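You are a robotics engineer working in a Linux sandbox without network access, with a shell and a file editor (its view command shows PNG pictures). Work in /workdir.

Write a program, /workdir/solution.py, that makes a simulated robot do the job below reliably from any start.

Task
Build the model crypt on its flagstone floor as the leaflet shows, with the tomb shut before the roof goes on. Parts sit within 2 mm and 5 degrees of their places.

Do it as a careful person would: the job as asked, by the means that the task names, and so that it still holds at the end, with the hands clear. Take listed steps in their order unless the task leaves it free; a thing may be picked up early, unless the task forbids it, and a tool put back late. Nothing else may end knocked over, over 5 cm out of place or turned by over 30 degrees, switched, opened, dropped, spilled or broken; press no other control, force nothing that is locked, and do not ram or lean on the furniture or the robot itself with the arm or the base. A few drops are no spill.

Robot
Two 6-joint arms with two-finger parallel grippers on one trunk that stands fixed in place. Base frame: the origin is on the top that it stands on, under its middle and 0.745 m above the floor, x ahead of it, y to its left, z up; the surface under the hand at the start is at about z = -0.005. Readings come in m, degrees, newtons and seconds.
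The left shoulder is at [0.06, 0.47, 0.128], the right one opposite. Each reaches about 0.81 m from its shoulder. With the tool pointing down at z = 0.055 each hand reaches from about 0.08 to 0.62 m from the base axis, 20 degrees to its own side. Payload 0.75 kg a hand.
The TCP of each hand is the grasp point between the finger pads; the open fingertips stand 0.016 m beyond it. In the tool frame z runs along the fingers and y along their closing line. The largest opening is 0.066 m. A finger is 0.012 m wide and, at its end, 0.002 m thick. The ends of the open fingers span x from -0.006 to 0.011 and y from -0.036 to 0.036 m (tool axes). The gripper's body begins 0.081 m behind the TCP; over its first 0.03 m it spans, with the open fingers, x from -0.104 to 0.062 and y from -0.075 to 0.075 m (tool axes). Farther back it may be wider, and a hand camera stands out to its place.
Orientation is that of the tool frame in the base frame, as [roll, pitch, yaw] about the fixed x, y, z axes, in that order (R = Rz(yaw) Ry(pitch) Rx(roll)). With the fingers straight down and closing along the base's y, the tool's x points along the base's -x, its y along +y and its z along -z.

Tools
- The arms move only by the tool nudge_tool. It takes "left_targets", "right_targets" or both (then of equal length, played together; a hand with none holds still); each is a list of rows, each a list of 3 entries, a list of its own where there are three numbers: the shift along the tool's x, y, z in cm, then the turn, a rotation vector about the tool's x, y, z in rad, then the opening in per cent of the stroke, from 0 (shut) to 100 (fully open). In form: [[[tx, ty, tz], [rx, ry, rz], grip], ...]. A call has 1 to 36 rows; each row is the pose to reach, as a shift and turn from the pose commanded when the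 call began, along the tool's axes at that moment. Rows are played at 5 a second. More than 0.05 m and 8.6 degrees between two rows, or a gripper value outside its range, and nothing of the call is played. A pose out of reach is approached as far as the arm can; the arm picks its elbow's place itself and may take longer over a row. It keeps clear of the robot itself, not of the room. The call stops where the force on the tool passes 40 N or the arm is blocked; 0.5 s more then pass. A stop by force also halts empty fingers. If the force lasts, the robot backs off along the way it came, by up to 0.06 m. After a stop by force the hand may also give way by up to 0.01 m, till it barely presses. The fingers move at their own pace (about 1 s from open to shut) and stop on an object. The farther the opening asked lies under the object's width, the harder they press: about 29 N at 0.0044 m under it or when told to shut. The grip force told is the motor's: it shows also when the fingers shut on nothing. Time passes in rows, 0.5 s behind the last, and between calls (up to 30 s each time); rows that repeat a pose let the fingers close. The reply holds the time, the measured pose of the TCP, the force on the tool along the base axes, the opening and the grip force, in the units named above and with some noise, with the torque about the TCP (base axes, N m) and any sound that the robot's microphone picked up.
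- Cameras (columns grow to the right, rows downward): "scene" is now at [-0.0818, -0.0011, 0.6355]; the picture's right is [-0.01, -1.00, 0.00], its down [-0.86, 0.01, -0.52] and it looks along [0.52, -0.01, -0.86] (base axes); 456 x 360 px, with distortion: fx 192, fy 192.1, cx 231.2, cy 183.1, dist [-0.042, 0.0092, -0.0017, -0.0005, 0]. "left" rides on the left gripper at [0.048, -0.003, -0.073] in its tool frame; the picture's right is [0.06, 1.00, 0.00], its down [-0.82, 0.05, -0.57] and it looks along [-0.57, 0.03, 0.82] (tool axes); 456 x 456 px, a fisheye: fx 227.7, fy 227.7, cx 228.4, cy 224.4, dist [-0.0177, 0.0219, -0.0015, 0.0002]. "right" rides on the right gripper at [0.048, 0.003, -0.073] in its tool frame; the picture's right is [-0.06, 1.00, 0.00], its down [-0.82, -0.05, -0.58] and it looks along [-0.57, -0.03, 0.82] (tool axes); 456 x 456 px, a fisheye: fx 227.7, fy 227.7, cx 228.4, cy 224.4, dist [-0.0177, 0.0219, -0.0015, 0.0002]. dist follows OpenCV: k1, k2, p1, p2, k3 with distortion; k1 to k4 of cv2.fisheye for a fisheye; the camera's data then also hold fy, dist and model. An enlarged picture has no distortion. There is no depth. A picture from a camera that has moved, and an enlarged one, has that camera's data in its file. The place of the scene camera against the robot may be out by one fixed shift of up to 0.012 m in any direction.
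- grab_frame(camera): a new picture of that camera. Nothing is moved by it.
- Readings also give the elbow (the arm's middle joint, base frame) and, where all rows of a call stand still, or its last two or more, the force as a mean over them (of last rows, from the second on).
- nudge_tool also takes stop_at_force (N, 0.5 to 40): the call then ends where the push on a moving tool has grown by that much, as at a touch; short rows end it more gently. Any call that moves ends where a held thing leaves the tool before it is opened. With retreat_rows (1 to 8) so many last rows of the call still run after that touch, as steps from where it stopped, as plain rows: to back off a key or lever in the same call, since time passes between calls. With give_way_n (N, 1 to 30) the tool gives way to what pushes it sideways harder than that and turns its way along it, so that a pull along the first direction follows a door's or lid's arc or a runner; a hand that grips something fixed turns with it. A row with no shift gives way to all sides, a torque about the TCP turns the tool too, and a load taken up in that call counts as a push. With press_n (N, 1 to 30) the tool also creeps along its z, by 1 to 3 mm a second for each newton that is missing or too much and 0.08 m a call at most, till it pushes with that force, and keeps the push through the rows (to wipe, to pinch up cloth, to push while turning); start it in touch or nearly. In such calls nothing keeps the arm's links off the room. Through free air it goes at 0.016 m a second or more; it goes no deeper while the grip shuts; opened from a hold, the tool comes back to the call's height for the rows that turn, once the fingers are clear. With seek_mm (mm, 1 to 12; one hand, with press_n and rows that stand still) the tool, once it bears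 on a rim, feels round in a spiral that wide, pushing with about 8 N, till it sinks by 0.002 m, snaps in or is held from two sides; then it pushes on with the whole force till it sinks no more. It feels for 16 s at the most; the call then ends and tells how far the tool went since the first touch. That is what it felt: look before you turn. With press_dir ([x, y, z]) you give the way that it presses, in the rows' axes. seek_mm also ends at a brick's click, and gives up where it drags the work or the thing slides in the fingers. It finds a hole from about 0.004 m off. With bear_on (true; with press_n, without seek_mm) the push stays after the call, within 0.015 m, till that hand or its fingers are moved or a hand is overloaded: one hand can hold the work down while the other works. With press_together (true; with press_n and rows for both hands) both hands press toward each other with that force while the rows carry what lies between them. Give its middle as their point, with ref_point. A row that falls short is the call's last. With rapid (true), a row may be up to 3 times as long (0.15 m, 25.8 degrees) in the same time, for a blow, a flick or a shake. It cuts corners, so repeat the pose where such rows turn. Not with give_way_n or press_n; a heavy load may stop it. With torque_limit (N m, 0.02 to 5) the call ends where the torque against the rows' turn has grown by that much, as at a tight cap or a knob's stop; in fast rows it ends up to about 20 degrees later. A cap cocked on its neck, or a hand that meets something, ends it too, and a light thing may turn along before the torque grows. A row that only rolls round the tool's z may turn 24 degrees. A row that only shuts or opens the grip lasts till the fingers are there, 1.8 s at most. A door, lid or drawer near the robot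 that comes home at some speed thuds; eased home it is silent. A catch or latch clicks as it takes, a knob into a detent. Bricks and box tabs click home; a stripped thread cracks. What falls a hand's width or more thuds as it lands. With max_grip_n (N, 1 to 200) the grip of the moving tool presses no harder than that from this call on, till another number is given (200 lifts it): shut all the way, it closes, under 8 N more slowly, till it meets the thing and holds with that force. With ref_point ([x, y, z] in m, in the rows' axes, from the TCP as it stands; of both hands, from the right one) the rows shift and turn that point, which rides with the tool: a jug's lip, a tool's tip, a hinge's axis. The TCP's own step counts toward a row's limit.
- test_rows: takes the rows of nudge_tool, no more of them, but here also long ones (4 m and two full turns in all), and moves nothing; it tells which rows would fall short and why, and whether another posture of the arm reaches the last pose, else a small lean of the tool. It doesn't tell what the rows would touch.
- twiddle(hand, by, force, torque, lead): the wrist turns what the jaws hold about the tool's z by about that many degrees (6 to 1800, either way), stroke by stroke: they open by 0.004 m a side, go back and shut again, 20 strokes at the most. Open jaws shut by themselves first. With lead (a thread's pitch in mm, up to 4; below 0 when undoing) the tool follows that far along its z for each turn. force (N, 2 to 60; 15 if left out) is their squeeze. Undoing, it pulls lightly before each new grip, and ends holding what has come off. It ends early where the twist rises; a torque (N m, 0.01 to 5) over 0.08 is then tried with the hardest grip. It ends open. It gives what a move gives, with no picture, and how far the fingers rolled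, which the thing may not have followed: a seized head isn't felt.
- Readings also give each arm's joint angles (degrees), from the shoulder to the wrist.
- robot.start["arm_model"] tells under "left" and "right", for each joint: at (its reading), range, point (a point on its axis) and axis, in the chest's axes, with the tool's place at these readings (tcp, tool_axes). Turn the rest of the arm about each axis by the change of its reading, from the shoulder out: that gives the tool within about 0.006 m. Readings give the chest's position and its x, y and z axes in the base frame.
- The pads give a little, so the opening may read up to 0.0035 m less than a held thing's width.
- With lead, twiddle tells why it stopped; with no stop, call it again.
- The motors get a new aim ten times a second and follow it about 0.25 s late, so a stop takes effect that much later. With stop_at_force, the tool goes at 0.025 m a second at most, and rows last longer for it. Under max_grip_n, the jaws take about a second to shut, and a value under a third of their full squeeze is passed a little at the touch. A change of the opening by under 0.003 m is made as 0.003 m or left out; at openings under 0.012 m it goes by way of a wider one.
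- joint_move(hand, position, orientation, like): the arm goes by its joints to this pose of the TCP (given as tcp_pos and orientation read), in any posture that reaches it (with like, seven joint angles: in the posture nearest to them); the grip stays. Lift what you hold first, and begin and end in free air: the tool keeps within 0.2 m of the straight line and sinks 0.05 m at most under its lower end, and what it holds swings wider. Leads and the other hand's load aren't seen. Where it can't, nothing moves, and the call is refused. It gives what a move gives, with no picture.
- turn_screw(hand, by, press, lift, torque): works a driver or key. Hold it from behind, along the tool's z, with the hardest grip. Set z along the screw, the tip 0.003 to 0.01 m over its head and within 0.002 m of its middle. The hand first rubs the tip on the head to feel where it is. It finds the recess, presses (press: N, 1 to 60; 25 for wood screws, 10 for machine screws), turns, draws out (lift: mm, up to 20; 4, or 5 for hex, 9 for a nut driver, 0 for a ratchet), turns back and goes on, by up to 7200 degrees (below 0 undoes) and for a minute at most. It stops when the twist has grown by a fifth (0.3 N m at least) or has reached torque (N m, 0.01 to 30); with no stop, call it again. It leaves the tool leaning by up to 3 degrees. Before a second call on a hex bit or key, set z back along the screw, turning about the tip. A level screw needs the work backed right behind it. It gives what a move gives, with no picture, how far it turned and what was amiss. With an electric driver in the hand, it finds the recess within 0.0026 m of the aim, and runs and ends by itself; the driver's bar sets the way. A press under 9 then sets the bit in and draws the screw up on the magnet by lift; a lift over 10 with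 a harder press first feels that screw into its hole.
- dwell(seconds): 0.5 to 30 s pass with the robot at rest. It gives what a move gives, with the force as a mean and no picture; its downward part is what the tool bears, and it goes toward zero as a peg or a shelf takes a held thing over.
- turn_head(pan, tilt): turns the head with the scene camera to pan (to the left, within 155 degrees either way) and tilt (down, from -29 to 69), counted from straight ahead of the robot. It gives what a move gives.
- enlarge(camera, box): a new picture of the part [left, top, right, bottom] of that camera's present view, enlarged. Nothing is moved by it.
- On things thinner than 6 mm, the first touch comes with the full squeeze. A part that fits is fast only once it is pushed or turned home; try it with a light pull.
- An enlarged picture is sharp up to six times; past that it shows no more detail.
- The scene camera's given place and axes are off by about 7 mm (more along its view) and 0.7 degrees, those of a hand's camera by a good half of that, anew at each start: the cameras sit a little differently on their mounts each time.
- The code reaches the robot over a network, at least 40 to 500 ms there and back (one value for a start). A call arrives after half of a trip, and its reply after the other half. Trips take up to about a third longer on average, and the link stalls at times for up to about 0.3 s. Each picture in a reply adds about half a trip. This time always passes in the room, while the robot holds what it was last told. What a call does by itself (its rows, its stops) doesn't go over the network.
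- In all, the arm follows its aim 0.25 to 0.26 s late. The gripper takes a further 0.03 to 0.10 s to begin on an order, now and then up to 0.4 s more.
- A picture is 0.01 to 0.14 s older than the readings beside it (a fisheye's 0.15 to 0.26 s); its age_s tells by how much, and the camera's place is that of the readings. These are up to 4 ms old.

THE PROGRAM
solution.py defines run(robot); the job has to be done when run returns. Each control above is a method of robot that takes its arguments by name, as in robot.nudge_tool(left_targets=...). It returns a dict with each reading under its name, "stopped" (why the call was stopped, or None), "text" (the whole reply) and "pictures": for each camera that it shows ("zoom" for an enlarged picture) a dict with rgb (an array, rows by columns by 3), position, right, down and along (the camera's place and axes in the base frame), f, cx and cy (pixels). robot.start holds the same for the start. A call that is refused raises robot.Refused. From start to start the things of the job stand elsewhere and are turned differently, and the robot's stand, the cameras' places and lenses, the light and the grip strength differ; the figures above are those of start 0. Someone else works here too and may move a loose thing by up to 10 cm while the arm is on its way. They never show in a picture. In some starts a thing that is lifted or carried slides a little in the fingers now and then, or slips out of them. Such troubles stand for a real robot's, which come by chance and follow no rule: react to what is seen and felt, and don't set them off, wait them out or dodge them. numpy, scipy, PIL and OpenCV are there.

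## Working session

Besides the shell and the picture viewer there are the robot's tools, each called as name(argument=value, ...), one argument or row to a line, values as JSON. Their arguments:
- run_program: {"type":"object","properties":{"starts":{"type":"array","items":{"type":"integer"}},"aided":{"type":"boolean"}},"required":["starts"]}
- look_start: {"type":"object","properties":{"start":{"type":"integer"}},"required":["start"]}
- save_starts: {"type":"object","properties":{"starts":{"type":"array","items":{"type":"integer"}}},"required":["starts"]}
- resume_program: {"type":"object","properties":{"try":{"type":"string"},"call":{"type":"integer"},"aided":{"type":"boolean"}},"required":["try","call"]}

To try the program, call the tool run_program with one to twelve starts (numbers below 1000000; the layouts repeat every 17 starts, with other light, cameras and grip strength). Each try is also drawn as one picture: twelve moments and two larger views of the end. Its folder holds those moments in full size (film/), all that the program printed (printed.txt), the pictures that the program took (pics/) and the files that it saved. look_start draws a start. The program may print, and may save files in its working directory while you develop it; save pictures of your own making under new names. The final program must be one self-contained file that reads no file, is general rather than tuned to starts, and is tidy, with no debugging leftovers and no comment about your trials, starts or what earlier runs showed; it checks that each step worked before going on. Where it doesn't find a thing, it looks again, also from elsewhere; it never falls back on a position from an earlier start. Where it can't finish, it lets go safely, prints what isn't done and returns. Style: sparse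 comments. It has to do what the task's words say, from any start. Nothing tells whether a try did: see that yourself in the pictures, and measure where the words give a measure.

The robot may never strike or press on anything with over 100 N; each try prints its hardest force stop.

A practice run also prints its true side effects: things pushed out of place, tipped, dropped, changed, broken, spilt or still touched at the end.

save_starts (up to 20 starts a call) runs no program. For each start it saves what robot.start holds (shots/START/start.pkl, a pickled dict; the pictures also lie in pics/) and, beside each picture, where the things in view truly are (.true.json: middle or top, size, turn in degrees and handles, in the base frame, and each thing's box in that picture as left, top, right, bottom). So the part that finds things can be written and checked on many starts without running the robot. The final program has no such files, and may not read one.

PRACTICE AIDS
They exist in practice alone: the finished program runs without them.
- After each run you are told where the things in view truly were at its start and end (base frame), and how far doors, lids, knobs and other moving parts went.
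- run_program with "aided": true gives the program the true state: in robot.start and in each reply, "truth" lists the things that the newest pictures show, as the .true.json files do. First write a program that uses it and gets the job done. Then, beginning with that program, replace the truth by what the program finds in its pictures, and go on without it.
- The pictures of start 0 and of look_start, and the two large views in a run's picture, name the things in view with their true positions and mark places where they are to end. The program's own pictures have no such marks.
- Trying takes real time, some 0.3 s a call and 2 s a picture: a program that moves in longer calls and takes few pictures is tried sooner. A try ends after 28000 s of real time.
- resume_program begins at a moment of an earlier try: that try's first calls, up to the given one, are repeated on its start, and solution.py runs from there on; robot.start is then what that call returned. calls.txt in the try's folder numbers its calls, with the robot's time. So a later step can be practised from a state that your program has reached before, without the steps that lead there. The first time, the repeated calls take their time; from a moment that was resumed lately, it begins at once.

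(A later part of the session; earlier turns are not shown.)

```bash
cd /workdir && cat src/d_parts.py src/d_parts2.py
```

```text
# ---------------------------------------------------------------- the kit

SIDES = (-1, 1)
OPENINGS = {"plain wall": None, "window wall": (10, 18), "barred wall": (18, 9), "door wall": (13.5, 0)}


def joint(shape, a, b, normal, width=0.9):
    across = unit(np.cross(normal, np.subtract(b, a)))
    for e in SIDES:
        shape.edge(a + e * across * width / 2, b + e * across * width / 2, normal, dark=-e * across, style=FINE)


def floor_shape():
    s = Shape().box((-110, 110), (-70, 70), (-16, 0), colour="stone")
    s.box((22, 58), (-80, -70), (-16, -6.5), colour="sand")
    for i, j in itertools.product(range(-5, 6), range(-3, 4)):
        s.patch(oblong(18.5, 18.3, 0.3, (i * 19.636, j * 19.43)), inside=-1, style=FINE)
    s.edges = [e for e in s.edges if abs(abs(e[0] + e[3]) / 2 - 0.04) > 0.0112
               or abs(e[1] + e[4]) / 2 > (0.021 if e[0] < 0 else 0.0108)]
    for at in itertools.product((-80, 0, 80), (-40, 40)):
        s.patch(oblong(11.1, 11.1, 0.3, at), inside=1, colour="dark")
    s.patch(oblong(27.6, 47.6, 0.3, (-40, 0)), inside=1)
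    s.patch(circle(16.75, 0.3, (40, 0)), inside=1)
    return s.done()


def tomb_shape():
    s = Shape().loft(oblong(23, 43, 0), oblong(26, 46, 2), oblong(26, 46, 20), colour="stone")
    s.patch(oblong(18, 38, 20), inside=1)
    return s.done()


def lid_shape():
    s = Shape().loft(oblong(28, 48, 7), oblong(28, 48, 15), oblong(19, 39, 18), colour="stone")
    s.loft(oblong(14, 34, 0), oblong(17, 37, 2), oblong(17, 37, 7), skip=(2,), colour="stone")
    s.patch([(6, 0, 18), (0, 14.7, 18), (-6, 0, 18), (0, -14.7, 18)], inside=1, colour="gold")
    return s.done()


def well_shape():
    s = Shape().loft(circle(14.8, 0), circle(16.07, 1.5), circle(16.07, 21), circle(15, 22), smooth=True, colour="stone")
    s.patch(circle(11.9, 22), inside=1, colour="water")
    return s.done()


def pillar_shape():
    s = Shape().box((-6, 6), (-6, 6), (0, 56), lines=False, colour="sand")
    for x, y in itertools.product(SIDES, SIDES):
        s.box((x * 3.07, x * 9.92), (y * 3.07, y * 9.92), (0, 56), colour="sand")
    for R in (rz(k * math.pi / 2) for k in range(4)):
        for e, z in zip(SIDES, (0, 56)):
            s.edge(R @ (6, -3.07, z), R @ (6, 3.07, z), R @ EX, e * EZ)
            s.edge(R @ (6, e * 3.07, 0), R @ (6, e * 3.07, 56), R @ EX)
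            for course in (14, 28, 42):
                joint(s, R @ (10, e * 3.07, course), R @ (10, e * 10, course), R @ EX, 0.5)
    s.loft(oblong(8, 8, -7), oblong(10, 10, -5.5), oblong(10, 10, 0), skip=(2,), colour="sand")
    return s.loft(circle(4, 56, n=12), circle(4, 61, n=12), circle(3, 63, n=12), smooth=True, colour="sand").done()


def wall_shape(opening=None, gap=0):
    """opening: half width and sill. gap: half width of a strip whose look is not known."""
    half, sill = opening or (gap, 0)
    s = Shape().box((-29.2, 29.2), (-4.85, 4.85), (0.4, 54), colour="stone")
    for e in SIDES:
        s.loft(oblong(3, 2.8, 0, (e * 30.7, 0)), *[oblong(4.2, 5.2, z, (e * 31.3, 0)) for z in (2.5, 54)], colour="stone")
        if opening:
            s.patch(upright((-half, half), (sill, 45), e * 4.85), e * EY, colour="any")
            s.patch(upright((-half - 3, half + 3), (45, 50), e * 5), e * EY, colour="sand")
        for z, side in itertools.product(range(0, 54, 9), SIDES):
            start = (half + 3 * bool(opening)) * (z >= sill)
            if z:
                joint(s, (side * start, e * 4.85, z), (side * 29.2, e * 4.85, z), e * EY)
            for x in (0, 15) if z % 18 else (7.5, 22.5):
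                if x >= start and x + side > 0:
                    joint(s, (side * x, e * 4.85, z + 1), (side * x, e * 4.85, z + 8), e * EY)
    for x in (-15, 0, 15):
        joint(s, (x, -4.85, 54), (x, 4.85, 54), EZ, 1.4)
    return s.done()


def roof_shape():
    s = Shape().box((-52, 52), (-52, 52), (0, 10), colour="stone")
    for i, j in itertools.product(range(-2, 3), repeat=2):
        s.patch(oblong(19.5, 19.5, 10, (i * 20.5, j * 20.5)), inside=-1, style=FINE)
    s.edges = [e for e in s.edges if not (abs(e[0] + e[3]) < 0.025 and abs(abs(e[1] + e[4]) - 0.082) < 0.004)]
    for y in (-40, 40):
        s.patch(oblong(57.6, 13.4, 10, (0, y)), inside=1)
        for x in (-40, 40):
            s.patch(circle(4.8, 10, (x, y), 12), inside=1, colour="dark")
    return s.loft(oblong(22, 22, 10), oblong(22, 22, 28), oblong(0.2, 0.2, 33), colour="sand").done()


def battlement_shape():
    s = Shape().loft(oblong(53.6, 9.6, 0), oblong(56, 12, 2.4), oblong(56, 12, 16), colour="stone")
    for x in (-22, 0, 22):
        s.box((x - 6, x + 6), (-6, 6), (16, 24), colour="stone")
    return s.done()


def brazier_shape():
    s = Shape().loft(circle(10.15, 0), circle(10.15, 17.5), smooth=True, skip=(1,), colour="dark")
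    s.loft(circle(11, 17.5), circle(11, 22.5), smooth=True, skip=(0,), colour="dark")
    s.patch(circle(4.8, 0, n=12), -EZ, inside=1)
    rings = [circle(r, z, n=8) for r, z in ((5, 22.5), (6.2, 30.7), (0.2, 35.7))]
    return s.loft(*rings, lines=False, colour="flame").done()


def rack_shape(size, places):
    s = Shape().loft(oblong(*size, 0), oblong(*size, 14), colour="sand")
    for at in places:
        s.patch(oblong(12, 12, 14, at), inside=1)
    return s.done()


def leaflet_shape():
    s = Shape()
    rings = [oblong(6, 440, z, (0.36 * z, 0)) for z in range(0, 281, 20)]
    for pair in zip(rings, rings[1:]):
        s.loft(*pair, lines=False)
    return s.done()


def trunk_shape():
    s = Shape().loft(circle(60, 0), circle(60, 25)).loft(circle(42, 0), circle(42, 600))
    for y in (-470, 470):
        s.box((-150, 167), (y - 110, y + 110), (0, 3)).box((-150, 138), (y - 76, y + 76), (0, 88))
        s.loft(circle(70, 0, (60, y)), circle(70, 170, (60, y)))
    return s.done()


HAND_BOXES = (((-25, 25), (-76, 76), (-111, -81)), ((-32, 32), (-50, 50), (-150, -111)),
              ((34, 63), (-18, 18), (-100, -59)), ((-104, -25), (-25, 25), (-140, -93)),
              ((-113, -104), (-25, 25), (-135, -108)), ((-35, 35), (-35, 35), (-235, -150)))


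def hand_shape():
    s = Shape().box((-23, 23), (-40, 40), (-81, -49))
    for box in HAND_BOXES:
        s.box(*box)
    return s.done()


def finger_shape(width):
    s = Shape()
    for e in SIDES:
        def at(x, y, z):
            return x, e * (width / MM / 2 + y), z

        tip = [at(0.5, 0, 16), at(10.5, 0, 16), at(10.5, 1.8, 16), at(0.5, 1.8, 16)]
        s.loft(tip, [at(-23, 6.5, -49), at(23, 6.5, -49), at(23, 31, -49), at(-23, 31, -49)], lines=False)
        s.edge(tip[0], tip[1], -EZ, dark=e * EY)
        s.edge(tip[0], at(-16.1, 4.6, -30), -EZ, dark=e * EY)
        s.edge(tip[2], at(15.6, 13.5, -10), -EZ, dark=-EX)
    return s.done()


UP = np.eye(3)
ON_SIDE, ON_END, ON_TOP = rx(math.pi / 2), ry(math.pi / 2), rx(math.pi)


class Kind:
    """A sort of thing.

    fold: how often it repeats in a turn about z. rests: how it can lie. twin: a pose that looks much alike.
    holds: where fingers can pinch it, as axis, point and width in mm, the best first.
    hollows: sockets and slots as x, y, half length, half width and bottom in mm.
    drawn: the share of its lines that its shape has.
    """

    def __init__(self, name, shape, count, fold, rests=(UP,), holds=(), twin=None, hollows=None, drawn=0.9):
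        self.name, self.shape, self.count, self.fold, self.drawn = name, shape, count, fold, drawn
        self.rests, self.holds, self.twin, self.hollows = rests, holds, twin, hollows
        self.turns = np.array([pose(R=rz(2 * math.pi * k / fold)) for k in range(fold)])

    def twins(self, T):
        likely = self.twin is not None and (T @ self.twin)[2, 2] > min(R[2, 2] for R in self.rests) - 0.8
        return [np.eye(4)] + [self.twin] * int(likely)

    def levelled(self, T):
        """T turned about the thing's middle until it stands or lies flat."""
        ups = [e * axis for axis in UP for e in SIDES] + [unit(T[2, :3] * (1, 1, 0))] * (self.fold == ROUND)
        up = T[:3, :3] @ max(ups, key=lambda u: T[2, :3] @ u)
        return self.turned(T, unit(np.cross(up, EZ)) * math.acos(min(up[2], 1)))

    def turned(self, T, turn):
        return pose(apply(T, self.shape.middle), rot(turn) @ T[:3, :3]) @ pose(-self.shape.middle)

    def nearest(self, T, like):
        """Of the poses that are the same as T, the one nearest to like."""
        return max(T @ self.turns, key=lambda X: np.sum(X[:3, :3] * like[:3, :3]))


SOCKETS = list(itertools.product((-80, 0, 80), (-40, 40)))
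RACK_SOCKETS = list(itertools.product((-52, 0, 52), (-27.5, 27.5)))
RACK_SLOTS = [(0, -50), (0, 0), (0, 50)]
ROUND = 24

FLOOR = Kind("floor", floor_shape(), 1, 1, twin=pose(R=rz(math.pi)), hollows=[(*at, 8, 8, -7) for at in SOCKETS])
LEAFLET = Kind("leaflet", leaflet_shape(), 1, 1)
PILLAR_RACK = Kind("pillar rack", rack_shape((156, 100), RACK_SOCKETS), 1, 2,
                   hollows=[(*at, 11, 11, 7) for at in RACK_SOCKETS], drawn=0.2)
WALL_RACK = Kind("wall rack", rack_shape((96, 145), ()), 2, 2, hollows=[(*at, 41, 12, 6) for at in RACK_SLOTS],
                 drawn=0.2)
TOMB = Kind("tomb", tomb_shape(), 1, 2, (UP, ON_END, ON_SIDE, ON_TOP), [(EX, (0, 0, 12), 26), (EY, (0, 0, 12), 46)],
            pose((0, 0, 0.02), ON_TOP), drawn=0.75)
LID = Kind("lid", lid_shape(), 1, 2, (UP, ON_END, ON_SIDE, ON_TOP), [(EX, (0, 0, 12), 28), (EY, (0, 0, 12), 48)],
           drawn=0.95)
WELL = Kind("well", well_shape(), 1, ROUND, (UP, ON_SIDE, ON_TOP), [(EY, (0, 0, 13), 32)], pose((0, 0, 0.022), ON_TOP))
PILLAR = Kind("pillar", pillar_shape(), 6, 4, (ON_SIDE, UP), [(EY, (0, 0, z), 20) for z in (37, 27, 47)],
              pose((0, 0, 0.056), ON_TOP))
WALL = Kind("wall", wall_shape(gap=21), 6, 2, (UP, ON_SIDE, ON_END),
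            [(EY, (x, 0, 45), 10) for x in (0, -16, 16)] + [(e * EZ, (0, 0, 27), 54) for e in SIDES],
            pose((0, 0, 0.054), ON_TOP), drawn=0.55)
ROOF = Kind("roof", roof_shape(), 1, 2, holds=[(EX, (0, 0, 18), 22), (EY, (0, 0, 18), 22)],
            twin=pose(R=rz(math.pi / 2)), hollows=[(0, y, 31, 9, 6) for y in (-40, 40)])
BATTLEMENT = Kind("battlement", battlement_shape(), 2, 2, (UP, ON_SIDE, ON_TOP, ON_END),
                  [(EY, (0, 0, 13), 12), (EX, (0, 0, 13), 56)], drawn=0.65)
BRAZIER = Kind("brazier", brazier_shape(), 2, ROUND, (UP, ON_SIDE),
               [(EY, (0, 0, 14), 21.5), (EY, (0, 0, 8), 20.5), (EY, (0, 0, 4), 20.5)], drawn=0.35)
PARTS = (ROOF, WALL, BATTLEMENT, TOMB, LID, WELL, BRAZIER, PILLAR)
TRUNK, HAND_BODY = trunk_shape(), hand_shape()
WALL_SHAPES = {name: wall_shape(opening) for name, opening in OPENINGS.items()}


class Thing:
    """A thing at the pose T; goal is set while it sits in its place."""

    def __init__(self, kind, T):
        self.kind, self.shape, self.name, self.T = kind, kind.shape, kind.name, T
        self.score, self.goal, self.tries = 0.0, None, 0

    @property
    def middle(self):
        return apply(self.T, self.shape.middle)


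class Goal:
    """A part's place on the floor, and how far above it the part first engages.

    hosts: the places that guide it. locks: the places whose parts can't come out once it is in.
    """

    def __init__(self, name, at, entry, hosts=(), turn=0):
        self.name, self.entry, self.hosts, self.locks = name, entry * MM, hosts, list(hosts)
        self.T = pose(np.multiply(at, MM), rz(turn * DEG))


def leaflet_steps():
    """The floor's x runs from the tomb to the well, and its doorstep is at -y."""
    tomb = Goal("tomb", (-40, 0, -4), 4.3)
    pillars = {at: Goal("pillar", (*at, 0), 7.3) for at in SOCKETS}

    def around(*at):
        return [goal for socket, goal in pillars.items() if math.dist(socket, at) < 60]

    def wall(name, x, y):
        return Goal(name + " wall", (x, y, 0), 56, around(x, y), 0 if y else 90)

    walls = [[wall("plain", -40, 40), wall("window", 40, 40)],
             [wall("window", -80, 0), wall("plain", 80, 0)],
             [wall("barred", -40, -40), wall("door", 40, -40)]]
    lid, roof = Goal("lid", (-40, 0, 9), 7, [tomb]), Goal("roof", (-40, 0, 56), 7, around(-40, 0))
    roof.locks += [tomb, lid] + [pair[0] for pair in walls]
    return [[tomb, Goal("well", (40, 0, -4), 4.3)], [lid], list(pillars.values()), *walls, [roof],
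            [Goal("battlement", (-40, y, 62), 4, [roof]) for y in (-40, 40)],
            [Goal("brazier", (80, y, 56), 7, around(80, y)) for y in (-40, 40)]]


STEPS = leaflet_steps()
GOALS = sum(STEPS, [])
```

```bash
cd /workdir && cat src/e_fit.py
```

```text
# ---------------------------------------------------------------- fitting shapes to edges

def spread(shift, turn, axes=None):
    """Square root of a pose covariance, from deviations in mm and degrees along the given axes."""
    axes = np.eye(3) if axes is None else axes
    return np.kron(np.eye(2), axes) * np.r_[np.ones(3) * shift * MM, np.ones(3) * turn * DEG]


def carried(L, arm):
    """The spread L of a rigid motion, taken at a point that lies arm away."""
    return np.r_[L[:3] + np.cross(L[3:].T, arm).T, L[3:]]


def root(C):
    w, v = np.linalg.eigh(C)
    return v * np.sqrt(np.maximum(w, 0))


def compact(L):
    return root(L @ L.T)


def covered(eye, pts, cover):
    """Which points are hidden by the cover, a list of shapes with their poses and margins."""
    hidden = np.zeros(len(pts), bool)
    if len(pts):
        axis = unit(pts.mean(0) - eye)
        cone = math.acos(min((unit(pts - eye) @ axis).min(), 1))
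        for shape, T, grow in cover:
            d = apply(T, shape.middle) - eye
            far = math.sqrt(d @ d)
            if d @ axis > far * math.cos(cone + math.asin(min(1.1 * shape.radius / far, 1))):
                hidden |= shape.hides((eye - T[:3, 3]) @ T[:3, :3], (pts - T[:3, 3]) @ T[:3, :3], grow)
    return hidden


def purity(view, thing, T, cover):
    """The share of the lines within the thing's outline at T that are its own."""
    eye, shape = view.T[:3, 3], thing.shape
    pixel = norm(apply(T, shape.middle) - eye) / view.f
    marks = apply(T, shape.seen(apply(inv(T), eye), 2 * pixel)[:, :3])
    drawn, (uv, weight) = view.project(marks), view.lines
    near = np.all((uv > drawn.min(0) - 3) & (uv < drawn.max(0) + 3), 1)
    gap, nearest = cKDTree(drawn).query(uv[near])
    rays = unit(view.rays(uv[near]))
    own, inside = gap < 1.5 + 0.6 * MM / pixel, covered(eye, eye + 2 * rays, [(shape, T, 0)])
    weight = weight[near] * ~covered(eye, eye + rays * norm(marks[nearest] - eye)[:, None], cover)
    return min((weight @ own + 5) / (weight @ (own | inside) + 5) / thing.kind.drawn, 1)


class Edges:
    """The edges that a picture shows across the visible marks of a shape at the pose T."""

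    def __init__(self, view, shape, T, reach, cover=(), count=500):
        eye = view.T[:3, 3]
        pixel = norm(apply(T, shape.middle) - eye) / view.f
        m = shape.seen(apply(inv(T), eye), max(3 * pixel, shape.radius / 60))
        pts = apply(T, m[:, :3])
        uv = view.project(pts)
        along = view.project(pts + m[:, 3:6] @ T[:3, :3].T * pixel) - uv
        keep = view.holds(uv, 3) & ((pts - eye) @ view.T[:3, 2] > 0.02) & (norm(along) > 0.12)
        keep[keep] = ~covered(eye, pts[keep], cover)
        self.share = keep.sum() / max(len(m), 1)
        keep = thinned(np.flatnonzero(keep), count)
        self.n, self.reach = len(keep), reach
        self.marks, self.uv, pts, along = m[keep], uv[keep], pts[keep], along[keep]
        self.weight, along = np.minimum(norm(along), 1), unit(along)
        self.normal = np.c_[-along[:, 1], along[:, 0]]
        p = (pts - eye) @ view.T[:3, :3]
        g = np.c_[self.normal, -np.sum(self.normal * p[:, :2], 1) / p[:, 2]] * view.f / p[:, 2:] @ view.T[:3, :3].T
        self.J = np.c_[g, np.cross(pts - T[:3, 3], g)]
        dark = np.sign(np.sum(g * (self.marks[:, 12:15] @ T[:3, :3].T), 1))

        s = np.arange(-reach - 2, reach + 3)
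        grid = self.uv[:, None, None] + s[:, None] * self.normal[:, None, None]
        rows = sample(view.soft, grid + np.array([-1.5, 0, 1.5])[:, None, None] * along[:, None, None])
        profile = rows.mean(1)
        slope = (profile[:, 2:] - profile[:, :-2]) / 2
        power = norm(slope)
        lengthwise = norm(rows[:, 2, 2:-2] - rows[:, 0, 2:-2]) / 3
        a, b, c = power[:, :-2], power[:, 1:-1], power[:, 2:]
        peak = (b > a) & (b >= c) & (slope[:, 1:-1].sum(2) * dark[:, None] <= 0)
        faint = view.grain + profile[:, 2:-2].mean(2) / 80
        strength = peak * b ** 2 / (b ** 2 + faint ** 2 + 3 * lengthwise ** 2) * (0.7 + 0.3 * b / (b + 15))
        halo = cv2.dilate(np.ascontiguousarray(b), np.ones((1, 9))) if self.n else b
        strength *= np.minimum(1, 4 * b / (halo + 1e-6))
        where = s[2:-2] + (a - c) / np.minimum(2 * (a - 2 * b + c), -1e-6) * peak
        best = np.argsort(-strength, 1)[:, :3 + reach // 3]
        self.at, self.strength = np.take_along_axis(where, best, 1), np.take_along_axis(strength, best, 1)

    def even_out(self):
        """Gives more weight to the few marks that alone tell something about the pose."""
        leverage = np.sum(self.J @ np.linalg.pinv(self.J.T * self.weight @ self.J, 1e-9) * self.J, 1)
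        weight = self.weight * np.clip(leverage / np.median(leverage), 0.7, 8)
        self.weight = weight * self.weight.sum() / weight.sum()
        return self

    def support(self, d, blur):
        return self.strength * np.exp(-0.5 * ((self.at - (self.J @ d)[:, None]) / blur) ** 2)

    def scores(self, D, blur):
        s = np.arange(-2 * self.reach - 1, 2 * self.reach + 2, dtype=np.float32) / 2
        table = (self.strength[..., None] * np.exp(-0.5 * ((self.at[..., None] - s) / blur) ** 2)).max(1)
        table[:, [0, -1]] = 0
        column = np.clip(2 * (self.J @ D) + len(s) // 2 + 0.5, 0, len(s) - 1).astype(int)
        return self.weight @ np.take_along_axis(table, column, 1)

    def equations(self, d, blur):
        w = self.support(d, blur)
        total = w.sum(1)
        aim = (w * self.at).sum(1) / (total + 1e-9)
        JW = self.J.T * self.weight * total / (total + 0.25)
        return JW @ self.J, JW @ aim


class Fit:
    """The pose near T, within the spread L, at which a shape's edges lie best on those of the pictures.

    sights lists pairs of a view and what covers it. score is the share of the visible edges that was found;
    sureness leaves out the fine joints, which also match one stone farther on.
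    """

    def __init__(self, shape, T, L, sights, search=True, even=False):
        self.T, self.L, self.score, self.sureness, self.share, self.n = T, L, 0.0, 0.0, 0.0, 0
        x = np.zeros(L.shape[1])
        rng = np.random.default_rng(0)

        def gather(reach, count):
            found = [Edges(view, shape, moved(T, L @ x), reach, cover, count) for view, cover in sights]
            return [e.even_out() if even else e for e in found if e.n >= 8]

        def settle(y, blurs):
            for blur in blurs:
                H, b = map(sum, zip(*[e.equations(L @ (y - x), blur) for e in found]))
                H, b = L.T @ H @ L / (2 * blur) ** 2, L.T @ b / (2 * blur) ** 2
                y = np.linalg.solve(H + np.eye(len(x)), b + H @ x)
            return y, H + np.eye(len(x))

        def merit(y):
            return sum(e.weight @ e.support(L @ (y - x), 1.0).max(1) for e in found) / total - 0.004 * y @ y

        found = gather(4, 300)
        width = np.eye(len(x))
        for _ in range(2 * search):
            if not found:
                return
            doubt = max(np.percentile(norm(e.J @ L @ width), 85) for e in found)
            if doubt < 1.2:
                break
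            found = gather(int(min(3 * doubt + 3, 60)), 300)
            if not found:
                return
            total = sum(e.weight.sum() for e in found)
            Y = x[:, None] + 1.2 * width @ rng.normal(size=(len(x), 1200))
            Y[:, 0] = x
            metric = sum((e.J @ L).T @ (e.J @ L) for e in found) / sum(e.n for e in found)
            for blur in np.geomspace(np.clip(doubt / 3, 1.5, 5), 1.2, 4):
                value = sum(e.scores(L @ (Y - x[:, None]), blur) for e in found) / total - 0.004 * np.sum(Y * Y, 0)
                Y = Y[:, np.argsort(-value)[:300]]
                Z, elite = Y.T @ root(metric), []
                free = np.ones(len(Z), bool)
                while free.any() and len(elite) < 20:
                    elite.append(np.argmax(free))
                    free &= norm(Z - Z[elite[-1]]) > 0.8 * blur
                top = Y[:, elite]
                jitter = root(inv(4 * np.eye(len(x)) + metric * 3 / blur ** 2))
                Y = np.c_[top, np.repeat(top, 30, 1) + jitter @ rng.normal(size=(len(x), 30 * len(elite)))]
            x = max((settle(y, (2, 1.5, 1.2, 1))[0] for y in top.T[:8]), key=merit)
            width = root(inv(np.eye(len(x)) + metric * 40 / doubt ** 2))
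        for blurs in ((2, 1.5, 1.2, 1), (1, 0.8, 0.7, 0.7)):
            found = gather(5, 700)
            if not found:
                return
            y, H = settle(x, blurs)
            total = sum(e.weight.sum() for e in found)
            self.hits = found[0].support(L @ (y - x), 1.0).max(1)
            score, x = merit(y) + 0.004 * y @ y, y
        self.T, self.L, self.score, self.edges = moved(T, L @ x), L @ root(inv(H)), score, found[0]
        self.n, self.share = sum(e.n for e in found), max(e.share for e in found)
        bold = self.edges.weight * (self.edges.marks[:, 15] != FINE)
        self.sureness = (bold @ self.hits + 8) / (bold.sum() + 20)
```

```bash
cd /workdir && cat src/f_survey.py
```

```text
# ---------------------------------------------------------------- finding things

TABLE, MAT = -0.005, 0.004


def between(x, low, high, soft=0.05):
    return np.clip(np.minimum(x - low, high - x) / (2 * soft) + 0.5, 0, 1)


def in_bounds(p):
    mast = (p[..., 0] < 0.055) & (np.abs(p[..., 1]) < 0.055)
    return ~mast & (np.hypot(p[..., 0] - 0.06, np.abs(p[..., 1]) - 0.47) > 0.1) & (p[..., 0] < 0.68)


def direction(along):
    return np.round(np.arctan2(along[..., 1], along[..., 0]) * 8 / math.pi).astype(int) % 8


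class Overview:
    """A picture of the bench, with how well each pixel matches each colour."""

    def __init__(self, view, like=None, screens=()):
        """For a close picture, like gives the white balance, and screens are shapes and poses that hide the bench."""
        self.view, self.screens, self.levels, self.close = view, screens, {}, like is not None
        if self.close:
            grid = view.on_level(np.mgrid[0.1:0.9:0.02, 0.1:0.7:0.02].reshape(2, -1).T * view.size, 0)
            here, there = (sample(v.soft, v.project(grid)) + 1 for v in (view, like.view))
            self.white = like.white * np.median(here / there, 0)
        else:
            grid = np.mgrid[0.08:0.48:0.005, -0.33:0.33:0.005, 0:1].reshape(3, -1).T
            probe = sample(view.soft, view.project(grid)) + 1
            probe = probe[np.argsort(probe[:, 0] / probe[:, 2])]
            mat, wood = (np.median(part, 0) for part in np.array_split(probe, 4)[::3])
            self.white = np.sqrt(mat * wood)
        light = np.log(view.soft / self.white + 0.1)
        warm, green = light[..., 0] - light[..., 2], light[..., 1] - (light[..., 0] + light[..., 2]) / 2
        plain, lit, dim = between(green, -0.12, 0.2), between(light[..., 1], -0.3, 9, 0.1), between(light[..., 1], -9, 0.3, 0.1)
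        self.known = np.zeros(warm.shape, np.uint8)
        self.paper = between(warm, -0.15, 0.22) * plain * between(light[..., 1], 0.3, 9)
        self.colours = np.stack([
            between(warm, -0.15, 0.22) * plain * lit, between(warm, 0.19, 0.9) * plain * lit,
            between(light[..., 1], -9, -0.35, 0.1) * between(warm, -0.36, 0.8), between(warm, 0.8, 9),
            between(warm, -9, -0.65), between(warm, 0.45, 9), between(warm, -0.7, -0.2) * plain,
            np.full_like(warm, 0.8), between(warm, -0.2, 0.85) * plain * dim, between(warm, 0.22, 1.1) * plain * dim], -1)

    def level(self, scale):
        """Edge strength in eight directions and the colour maps, at 1 / scale of the size."""
        if scale not in self.levels:
            def small(image):
                return cv2.resize(image, None, fx=1 / scale, fy=1 / scale, interpolation=cv2.INTER_AREA)

            image = small(self.view.soft)
            gx, gy = (cv2.Scharr(image, -1, i, 1 - i, scale=1 / 32) for i in (1, 0))
            xx, yy, xy = (gx * gx).sum(2), (gy * gy).sum(2), (gx * gy).sum(2)
            power, angle = np.hypot(xx - yy, 2 * xy), np.arctan2(2 * xy, xx - yy) / 2
            maps = [power / (power + 150) * np.sin(angle - k * math.pi / 8) ** 10 for k in range(8)]
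            maps = [m * (small((self.known >> k & 1).astype(np.float32)) < 0.2) for k, m in enumerate(maps)]
            maps = [0.35 * m + 0.65 * cv2.dilate(m, np.ones((3, 3))) for m in maps]
            self.levels[scale] = np.array(maps + [small(self.colours[..., k]) for k in range(len(COLOURS))])
        return self.levels[scale]

    def hues(self, shape, T, cover=()):
        """How well the picture has the colours of the shape at T."""
        eye = self.view.T[:3, 3]
        spots = shape.spots_seen(apply(inv(T), eye))
        spots = spots[~covered(eye, apply(T, spots[:, :3]), cover)]
        u, v = np.clip(self.view.project(apply(T, spots[:, :3])).round(), 0, self.view.size - 1).astype(int).T
        colour = shaded(spots[:, 6], spots[:, 3:6] @ T[:3, :3].T)
        weight = (1.5 + spots[:, 3:6] @ T[2, :3]) / np.sqrt(np.bincount(colour, minlength=1))[colour]
        return weight @ self.colours[v, u, colour] / (weight.sum() + 1e-9)

    def explain(self, thing, cover):
        """Notes the thing's edges, so that they don't count for another."""
        eye = self.view.T[:3, 3]
        marks = thing.shape.seen(apply(inv(thing.T), eye), MM)
        marks = marks[~covered(eye, apply(thing.T, marks[:, :3]), cover)]
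        a, b = (self.view.project(apply(thing.T, marks[:, :3] + k * MM * marks[:, 3:6])) for k in (0, 1))
        keep = self.view.holds(a, 3)
        (u, v), way = a[keep].round().astype(int).T, direction(b - a)[keep]
        for du, dv in itertools.product(range(-2, 3), repeat=2):
            self.known[v + dv, u + du] |= sum(1 << (way + k) % 8 for k in (-1, 0, 1)).astype(np.uint8)
        self.levels = {}

    def merit(self, thing, fit, cover):
        """The share of the thing's edges that shows and that nothing else explains, times its match in colour."""
        e = fit.edges
        weight = e.weight * np.where(e.marks[:, 15] == FINE, 0.2, 1)
        shown = weight * ~covered(self.view.T[:3, 3], apply(thing.T, e.marks[:, :3]), cover)
        u, v = e.uv.round().astype(int).T
        fresh = 1 - (self.known[v, u] >> (direction(e.normal) + 4) % 8 & 1)
        share = fit.share * shown.sum() / weight.sum()
        found = shown @ (fit.hits * fresh) / (shown.sum() + 10)
        return found * self.hues(thing.shape, thing.T, cover) * min(1, 0.4 + share)

    def guesses(self, shape, turns, free, count, height=0.012):
        """The poses, with one of the given orientations, at which the shape matches the free pixels best."""
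        view, eye, pad = self.view, self.view.T[:3, 3], 40
        scale = 2 ** (round(2 * math.log2(max(shape.radius * view.f / eye[2] / 21, 1.4))) / 2)
        maps = self.level(scale)
        free = cv2.resize(free, maps.shape[:0:-1], interpolation=cv2.INTER_AREA)
        main = maps[8 + shaded(np.bincount(shape.spots[:, 6].astype(int)).argmax(), UP)].max(0) * free
        near = cv2.erode(free, np.ones((3, 3))) * cv2.dilate(main, np.ones((3, 3)))
        busy = np.array([cv2.blur(m * near, (25, 25)) for m in maps[:8]])
        busy = np.min([busy[k] + busy[k - 1] + busy[k - 2] + busy[k - 3] for k in range(8)], 0)
        worth = (cv2.blur(main, (11, 11)) > 0.2) * (cv2.blur(main, (25, 25)) > 0.2) * busy
        pixels = np.argwhere((worth > 0.08) & (np.indices(worth.shape).sum(0) % 2 == 0))
        cells = pixels // 20 @ (1000, 1)
        maps = np.pad(maps * free + 0.4 * (1 - free), ((0, 0), (pad, pad), (pad, pad)))
        strides = np.array(maps.strides) // maps.itemsize
        sketches, found = {}, []
        groups = sorted((pixels[cells == cell] for cell in np.unique(cells)), key=lambda vu: -worth[tuple(vu.T)].max())
        for vu in groups[:25000 // len(turns)]:
            centres = view.on_level((vu[:, ::-1] + 0.5) * scale - 0.5, MAT + height)
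            centre = centres.mean(0)
            key = tuple(np.round(4 * unit(eye - centre)))
            if key not in sketches:
                sketches[key] = np.array([shape.sketch(eye - centre, R) for R in turns])
            sketch = sketches[key]
            J = (view.project(centre + MM * np.eye(3)) - view.project(centre)) / (MM * scale)
            along, colour = sketch[..., 3:6] @ J, sketch[..., 6].astype(int)
            index = np.where(colour < 0, direction(along), 8 + colour) * strides[0]
            index += np.clip(np.round(sketch[..., :3] @ J), -pad, pad).astype(int) @ strides[:0:-1]
            weights = np.stack([norm(along), colour >= 0], 1).astype(np.float32)
            values = maps.take(index[..., None] + (vu + pad) @ strides[1:])
            score = (weights / weights.sum(2, keepdims=True) @ values).prod(1)
            found += [(score[k].max(), centres[score[k].argmax()], turns[k]) for k in np.argsort(-score.max(1))[:12]]
        best = []
        for score, p, R in sorted(found, key=lambda f: -f[0]):
            close = [Q for q, Q in best if math.dist(p, q) < 0.4 * shape.radius]
            if score > 0.2 and len(best) < count and len(close) < 3 and all(np.sum(Q * R) < 2.75 for Q in close):
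                best.append((p, R))
        return [pose(p - R @ shape.middle, R) for p, R in best]

    def outline(self, mask, shape, T, value=0):
        for corners in shape.corners:
            cv2.fillConvexPoly(mask, cv2.convexHull(self.view.project(apply(T, corners)).round().astype(int)), value)


def orientations(kind, leaning):
    """The ways in which a thing rests on a level top, or all ways."""
    rests = list(kind.rests)
    if leaning:
        rests += [rx(tilt * DEG) @ rz(roll * DEG) for tilt in range(15, 180, 15)
                 for roll in range(0, 360 // kind.fold, 30)]
    return [rz(yaw * DEG) @ R for R in rests
            for yaw in np.arange(0, 360 / (kind.fold if abs(R[2, 2]) > 0.99 else 1), 15 if leaning else 7.5 if kind.hollows else 10)]


class Bench:
    """What lies where. The frame is the scene camera's, set level and to height by the crypt's floor."""

    def __init__(self):
        self.things, self.mat, self.mat_half = [], np.eye(4), np.ones(2)
        self.lost_at, self.mistakes, self.failures = [], [], []

    @property
    def floor(self):
        return self.things[0]

    @property
    def built(self):
        return [t for t in self.things if t.goal or t is self.floor]

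    def crypt(self, without=None):
        """The floor and what is built on it, as one shape."""
        shape = Shape()
        for thing in self.built:
            if thing is not without:
                shape.add(thing.shape, inv(self.floor.T) @ thing.T)
        return shape.done()

    def cover(self, *subjects):
        return [(t.shape, t.T, -1.5 * MM if t.kind.hollows else 0) for t in self.things if t not in subjects]

    def forget(self, thing):
        self.things.remove(thing)
        self.lost_at = [thing.middle]

    def of(self, kind):
        return [t for t in self.things if t.kind is kind]

    def ground(self, pts):
        on_mat = np.all(np.abs(apply(inv(self.mat), pts)[:, :2]) < self.mat_half, 1)
        z = np.where(on_mat, MAT, TABLE)
        for t in self.things:
            if t.kind.hollows:
                p, corners = apply(inv(t.T), pts)[:, :2], t.shape.corners[0]
                top = np.full(len(p), corners[:, 2].max())
                for hollow in np.array(t.kind.hollows) * MM:
                    top[np.all(np.abs(p - hollow[:2]) < hollow[2:4], 1)] = hollow[4]
                z = np.where(np.all(np.abs(p) < corners.max(0)[:2] - MM, 1), t.T[2, 3] + top, z)
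        return z

    def grounded(self, shape, T, eye):
        """T slid along the line of sight until the shape rests on what is below it."""
        ray = eye - apply(T, shape.middle)
        ray /= ray[2]
        pts = apply(T, shape.vertices)
        lifts = TABLE - pts[:, 2].min() + np.arange(0, 30) * MM
        pts = (pts + lifts[:, None, None] * ray).reshape(-1, 3)
        clear = (pts[:, 2] - self.ground(pts)).reshape(len(lifts), -1).min(1) > -0.5 * MM
        return shifted(T, ray * lifts[np.argmax(clear)])

    def gap(self, thing):
        """How far the thing is from the nearest other part."""
        corners = thing.shape.corners[0]
        pts = apply(thing.T, np.r_[thing.shape.marks(4 * MM)[:, :3], (corners + corners.mean(0)) / 2])
        return min(t.shape.distance(apply(inv(t.T), pts)).min() for t in self.things if t.kind.holds or t is self.floor)

    def possible(self, thing, lift):
        """Whether a thing can lie that high over the ground, and among the others."""
        return lift > -9 * MM and (lift < 9 * MM or self.gap(thing) < 6 * MM)

    def try_on(self, over, kind, T):
        """The thing as it fits the picture near T, and its twin. Only a close picture tells how far away it is."""
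        eye, found = over.view.T[:3, 3], []
        tilt = 4 if kind.holds else 0.2
        size = max(2.5, kind.shape.radius / MM / 20)
        depth = np.r_[0.008 * over.close * unit(eye - apply(T, kind.shape.middle)), 0, 0, 0]
        L = compact(np.c_[spread((size, size, 1), (tilt, tilt, 4)), depth])
        T = T if over.close else self.grounded(kind.shape, T, eye)
        for twin in kind.twins(T):
            fit = Fit(kind.shape, T @ twin, L, [(over.view, self.cover())])
            resting = self.grounded(kind.shape, fit.T, eye)
            T = fit.T if over.close else resting
            thing = Thing(kind, T)
            mistaken = sum(t.kind is kind and norm(t.middle - thing.middle) < 0.012 for t in self.mistakes)
            if fit.score < 0.2 + 0.15 * mistaken or not in_bounds(thing.middle):
                break
            if not over.close or self.possible(thing, T[2, 3] - resting[2, 3]):
                found.append((thing, fit))
        return found

    def find_mat(self, over):
        mask = cv2.morphologyEx((over.colours[..., COLOURS.index("mat")] > 0.5).astype(np.uint8),
                                cv2.MORPH_CLOSE, np.ones((5, 5)))
        mask = cv2.morphologyEx(mask, cv2.MORPH_OPEN, np.ones((15, 15)))
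        _, labels, stats, _ = cv2.connectedComponentsWithStats(mask)
        areas = stats[1:, cv2.CC_STAT_AREA]
        uv = np.argwhere(np.isin(labels, 1 + np.flatnonzero(areas > 0.15 * areas.max())))[::3, ::-1]
        centre, size, angle = cv2.minAreaRect(over.view.on_level(uv, MAT)[:, :2].astype(np.float32))
        quarters = round(angle / 90)
        self.mat = pose((*centre, MAT), rz((angle - 90 * quarters) * DEG))
        self.mat_half = np.roll(size, quarters) / 2

    def find_leaflet(self, over):
        """It stands behind the mat."""
        x, y = np.mgrid[0.03:0.045:0.003, -0.6:0.6:0.002]
        uv = over.view.project(apply(self.mat, np.stack([x + self.mat_half[0], y, 0 * x + TABLE - MAT], -1)))
        paper = (sample(over.paper, uv) * over.view.holds(uv)).max(0)
        middle = y[0, np.convolve(paper, np.hanning(212) ** 0.1, "same").argmax()]
        self.things.append(Thing(LEAFLET, self.mat @ pose((self.mat_half[0] + 0.025, middle, TABLE - MAT))))

    def free_pixels(self, over):
        uv = np.indices(over.view.size[::-1] // 4)[::-1].transpose(1, 2, 0) * 4 + 1.5
        free = cv2.resize(in_bounds(over.view.on_level(uv, MAT)).astype(np.float32), tuple(over.view.size))
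        for t in self.things:
            if t.kind is LEAFLET or t.kind.holds and not over.close and not (t.kind is ROOF and t.goal):
                over.outline(free, t.shape, t.T)
        for shape, T in over.screens:
            over.outline(free, shape, T)
        return free

    def missing(self, kind):
        return kind.count - len(self.of(kind))

    def candidates(self, over, kinds, leaning):
        """The missing things of these kinds as they may lie in the picture, each with its fit."""
        def guesses(kind):
            if kind is WALL_RACK:
                return [pose(w.T[:3, 3], rz(yaw_of(w.T))) @ pose((0, y * MM, 0))
                        for w in self.of(WALL) for _, y in RACK_SLOTS]
            turns, count = orientations(kind, leaning), 6 + 5 * self.missing(kind)
            return [T for height in ((0.014, 0.04, 0.07) if over.close else (0.012,))
                    for T in over.guesses(kind.shape, turns, free, count, height)]

        free = self.free_pixels(over)
        return [pair for kind in filter(self.missing, kinds) for T in guesses(kind) for pair in self.try_on(over, kind, T)]

    def search(self, over, kinds, least, leaning=False):
        """Adds the things of these kinds that are missing and match the picture well enough."""
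        found, new = self.candidates(over, kinds, leaning), None
        while found:
            for thing, fit in found:
                if new is None or norm(thing.middle - new.middle) < 1.6 * (thing.shape.radius + new.shape.radius):
                    thing.score = over.merit(thing, fit, self.cover())
            new, _ = found.pop(int(np.argmax([thing.score for thing, _ in found])))
            if new.score < least:
                break
            if self.missing(new.kind):
                over.explain(new, self.cover())
                self.things.append(new)

    def suspects(self, over):
        """The best matches of missing parts in a close picture."""
        self.account(over)
        found = self.candidates(over, PARTS, leaning=True)
        for thing, fit in found:
            thing.score = over.merit(thing, fit, self.cover()) * purity(over.view, thing, thing.T, self.cover())
        return sorted((thing for thing, _ in found), key=lambda t: -t.score)[:10]

    def confirm(self, overs):
        """Adds the suspect that best matches close pictures from several sides, if it matches well enough."""
        cover = self.cover()
        suspects = [thing for over in overs for thing in self.suspects(over)]
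        for thing in suspects:
            thing.T = Fit(thing.shape, thing.T, spread(3, 5), [(over.view, cover) for over in overs]).T
            fits = [Fit(thing.shape, thing.T, spread(0.6, 0.5), [(over.view, cover)]) for over in overs]
            total = sum(f.share * f.score * purity(over.view, thing, f.T, cover) for f, over in zip(fits, overs))
            hues = max(over.hues(thing.shape, thing.T, cover) for over in overs)
            thing.score = total / (0.25 + sum(f.share for f in fits)) * min(hues + 0.25, 1) * (self.gap(thing) > -3 * MM)
        for new in sorted(suspects, key=lambda t: t.score)[-1:]:
            note('confirm', new.name, new.score, new.middle / MM)  #dev
            if new.score > 0.36:
                self.things.append(new)
                self.name_walls(overs[0].view)
        return suspects  #dev

    def name_walls(self, view):
        """Tells new walls apart by where their faces differ from stone."""
        names = [goal.name for goal in GOALS if goal.name in OPENINGS]
        walls, costs = [], []
        z, x = np.mgrid[13:44, -26:27]
        for wall in self.of(WALL):
            if wall.name in names:
                names.remove(wall.name)
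                continue
            y = np.full(x.shape, 5 * np.sign(apply(inv(wall.T), view.T[:3, 3])[1]))
            face = np.log(sample(view.soft, view.project(apply(wall.T, np.stack([x, y, z], -1) * MM))) + 5)
            odd = norm(face - np.median(face[np.abs(x) > 20], 0)) > 0.55
            walls.append(wall)
            costs.append({name: np.mean(odd != ((np.abs(x) < hole[0]) & (z > hole[1]) if hole else False))
                          for name, hole in OPENINGS.items()})
        for i, j in zip(*linear_sum_assignment(np.reshape([c[n] for c in costs for n in names], (len(walls), len(names))))):
            walls[i].name, walls[i].shape = names[j], WALL_SHAPES[names[j]]

    def look_for_missing(self, over):
        self.account(over)
        self.search(over, [WALL, ROOF, PILLAR_RACK], 0.42)
        self.search(over, [WALL_RACK], 0.45)
        for wall in self.of(WALL):
            if wall.name == WALL.name:
                wall.T = self.grounded(wall.shape, wall.T, over.view.T[:3, 3])
        for least, leaning in ((0.5, False), (0.42, False), (0.44, True), (0.38, False)):
            self.search(over, PARTS, least, leaning)
        self.name_walls(over.view)

    def find_floor(self, over, shape):
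        view, fits, free = over.view, [], np.ones(over.known.shape, np.float32)
        for T in over.guesses(FLOOR.shape, orientations(FLOOR, False), free if self.things else self.free_pixels(over), 4):
            L = np.c_[spread(5, (0.6, 0.6, 3)), np.r_[0.012 * unit(view.T[:3, 3] - T[:3, 3]), 0, 0, 0]]
            fits += [Fit(shape, T @ pose(R=rz(turn * DEG)), L, [(view, ())]) for turn in (-3, 3, 177, 183)]
        if not fits or max(f.score for f in fits) < 0.3:
            raise Trouble("the floor is not in sight")
        return Fit(shape, max(fits, key=lambda f: f.score).T, spread(20, 2), [(view, ())], False)

    def move_floor(self, T):
        change = T @ inv(self.floor.T)
        for thing in self.built:
            thing.T = change @ thing.T

    def set_up(self, over):
        """Finds the floor, mat and leaflet, and returns the correction of the camera's pose."""
        view, T = over.view, self.find_floor(over, FLOOR.shape).T
        level = pose(view.on_level(view.project(T[:3, 3]), MAT + 0.016), rz(yaw_of(T)))
        view.T = level @ inv(T) @ view.T
        self.things.append(Thing(FLOOR, level))
        self.find_mat(over)
        self.find_leaflet(over)
        return level @ inv(T)

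    def recheck(self, over):
        """Finds the floor afresh, and forgets the loose things that are gone from where they were."""
        view = over.view
        fit = Fit(self.crypt(), self.floor.T, spread((3, 3, 1), (0.3, 0.3, 2)), [(view, self.cover(*self.built))])
        note('recheck floor', fit.score, delta(self.floor.T, fit.T) / U)  #dev
        if fit.score < 0.55:
            with contextlib.suppress(Trouble):
                fit = max(fit, self.find_floor(over, self.crypt()), key=lambda f: f.score)
        self.move_floor(pose(view.on_level(view.project(fit.T[:3, 3]), MAT + 0.016), rz(yaw_of(fit.T))))
        for thing in [t for t in self.things if t not in self.built and t.kind is not LEAFLET and t.middle[2] < 0.13]:
            fit = Fit(thing.shape, thing.T, spread(2, 2), [(view, self.cover(thing))])
            if thing in self.mistakes or fit.share > 0.35 and over.merit(Thing(thing.kind, fit.T), fit, self.cover(thing)) < 0.3:
                note('gone', thing.name, fit.score, fit.share)  #dev
                self.forget(thing)

    def account(self, over):
        """Notes the edges of all known things, and follows loose parts that were knocked a little."""
        for thing in (t for t in self.things if t.kind is not LEAFLET):
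            sights = [(over.view, self.cover(thing))]
            fit = Fit(thing.shape, thing.T, spread(1.5 + over.close * (thing not in self.built), 1), sights)
            if over.close and thing.kind.holds and not thing.goal and fit.score < 0.45 and fit.share > 0.4:
                knocked = Fit(thing.shape, thing.T, spread(4, 8), sights)
                if knocked.score > max(fit.score + 0.1, 0.42):
                    fit, thing.T = knocked, knocked.T
            over.explain(Thing(thing.kind, fit.T), self.cover(thing))
```

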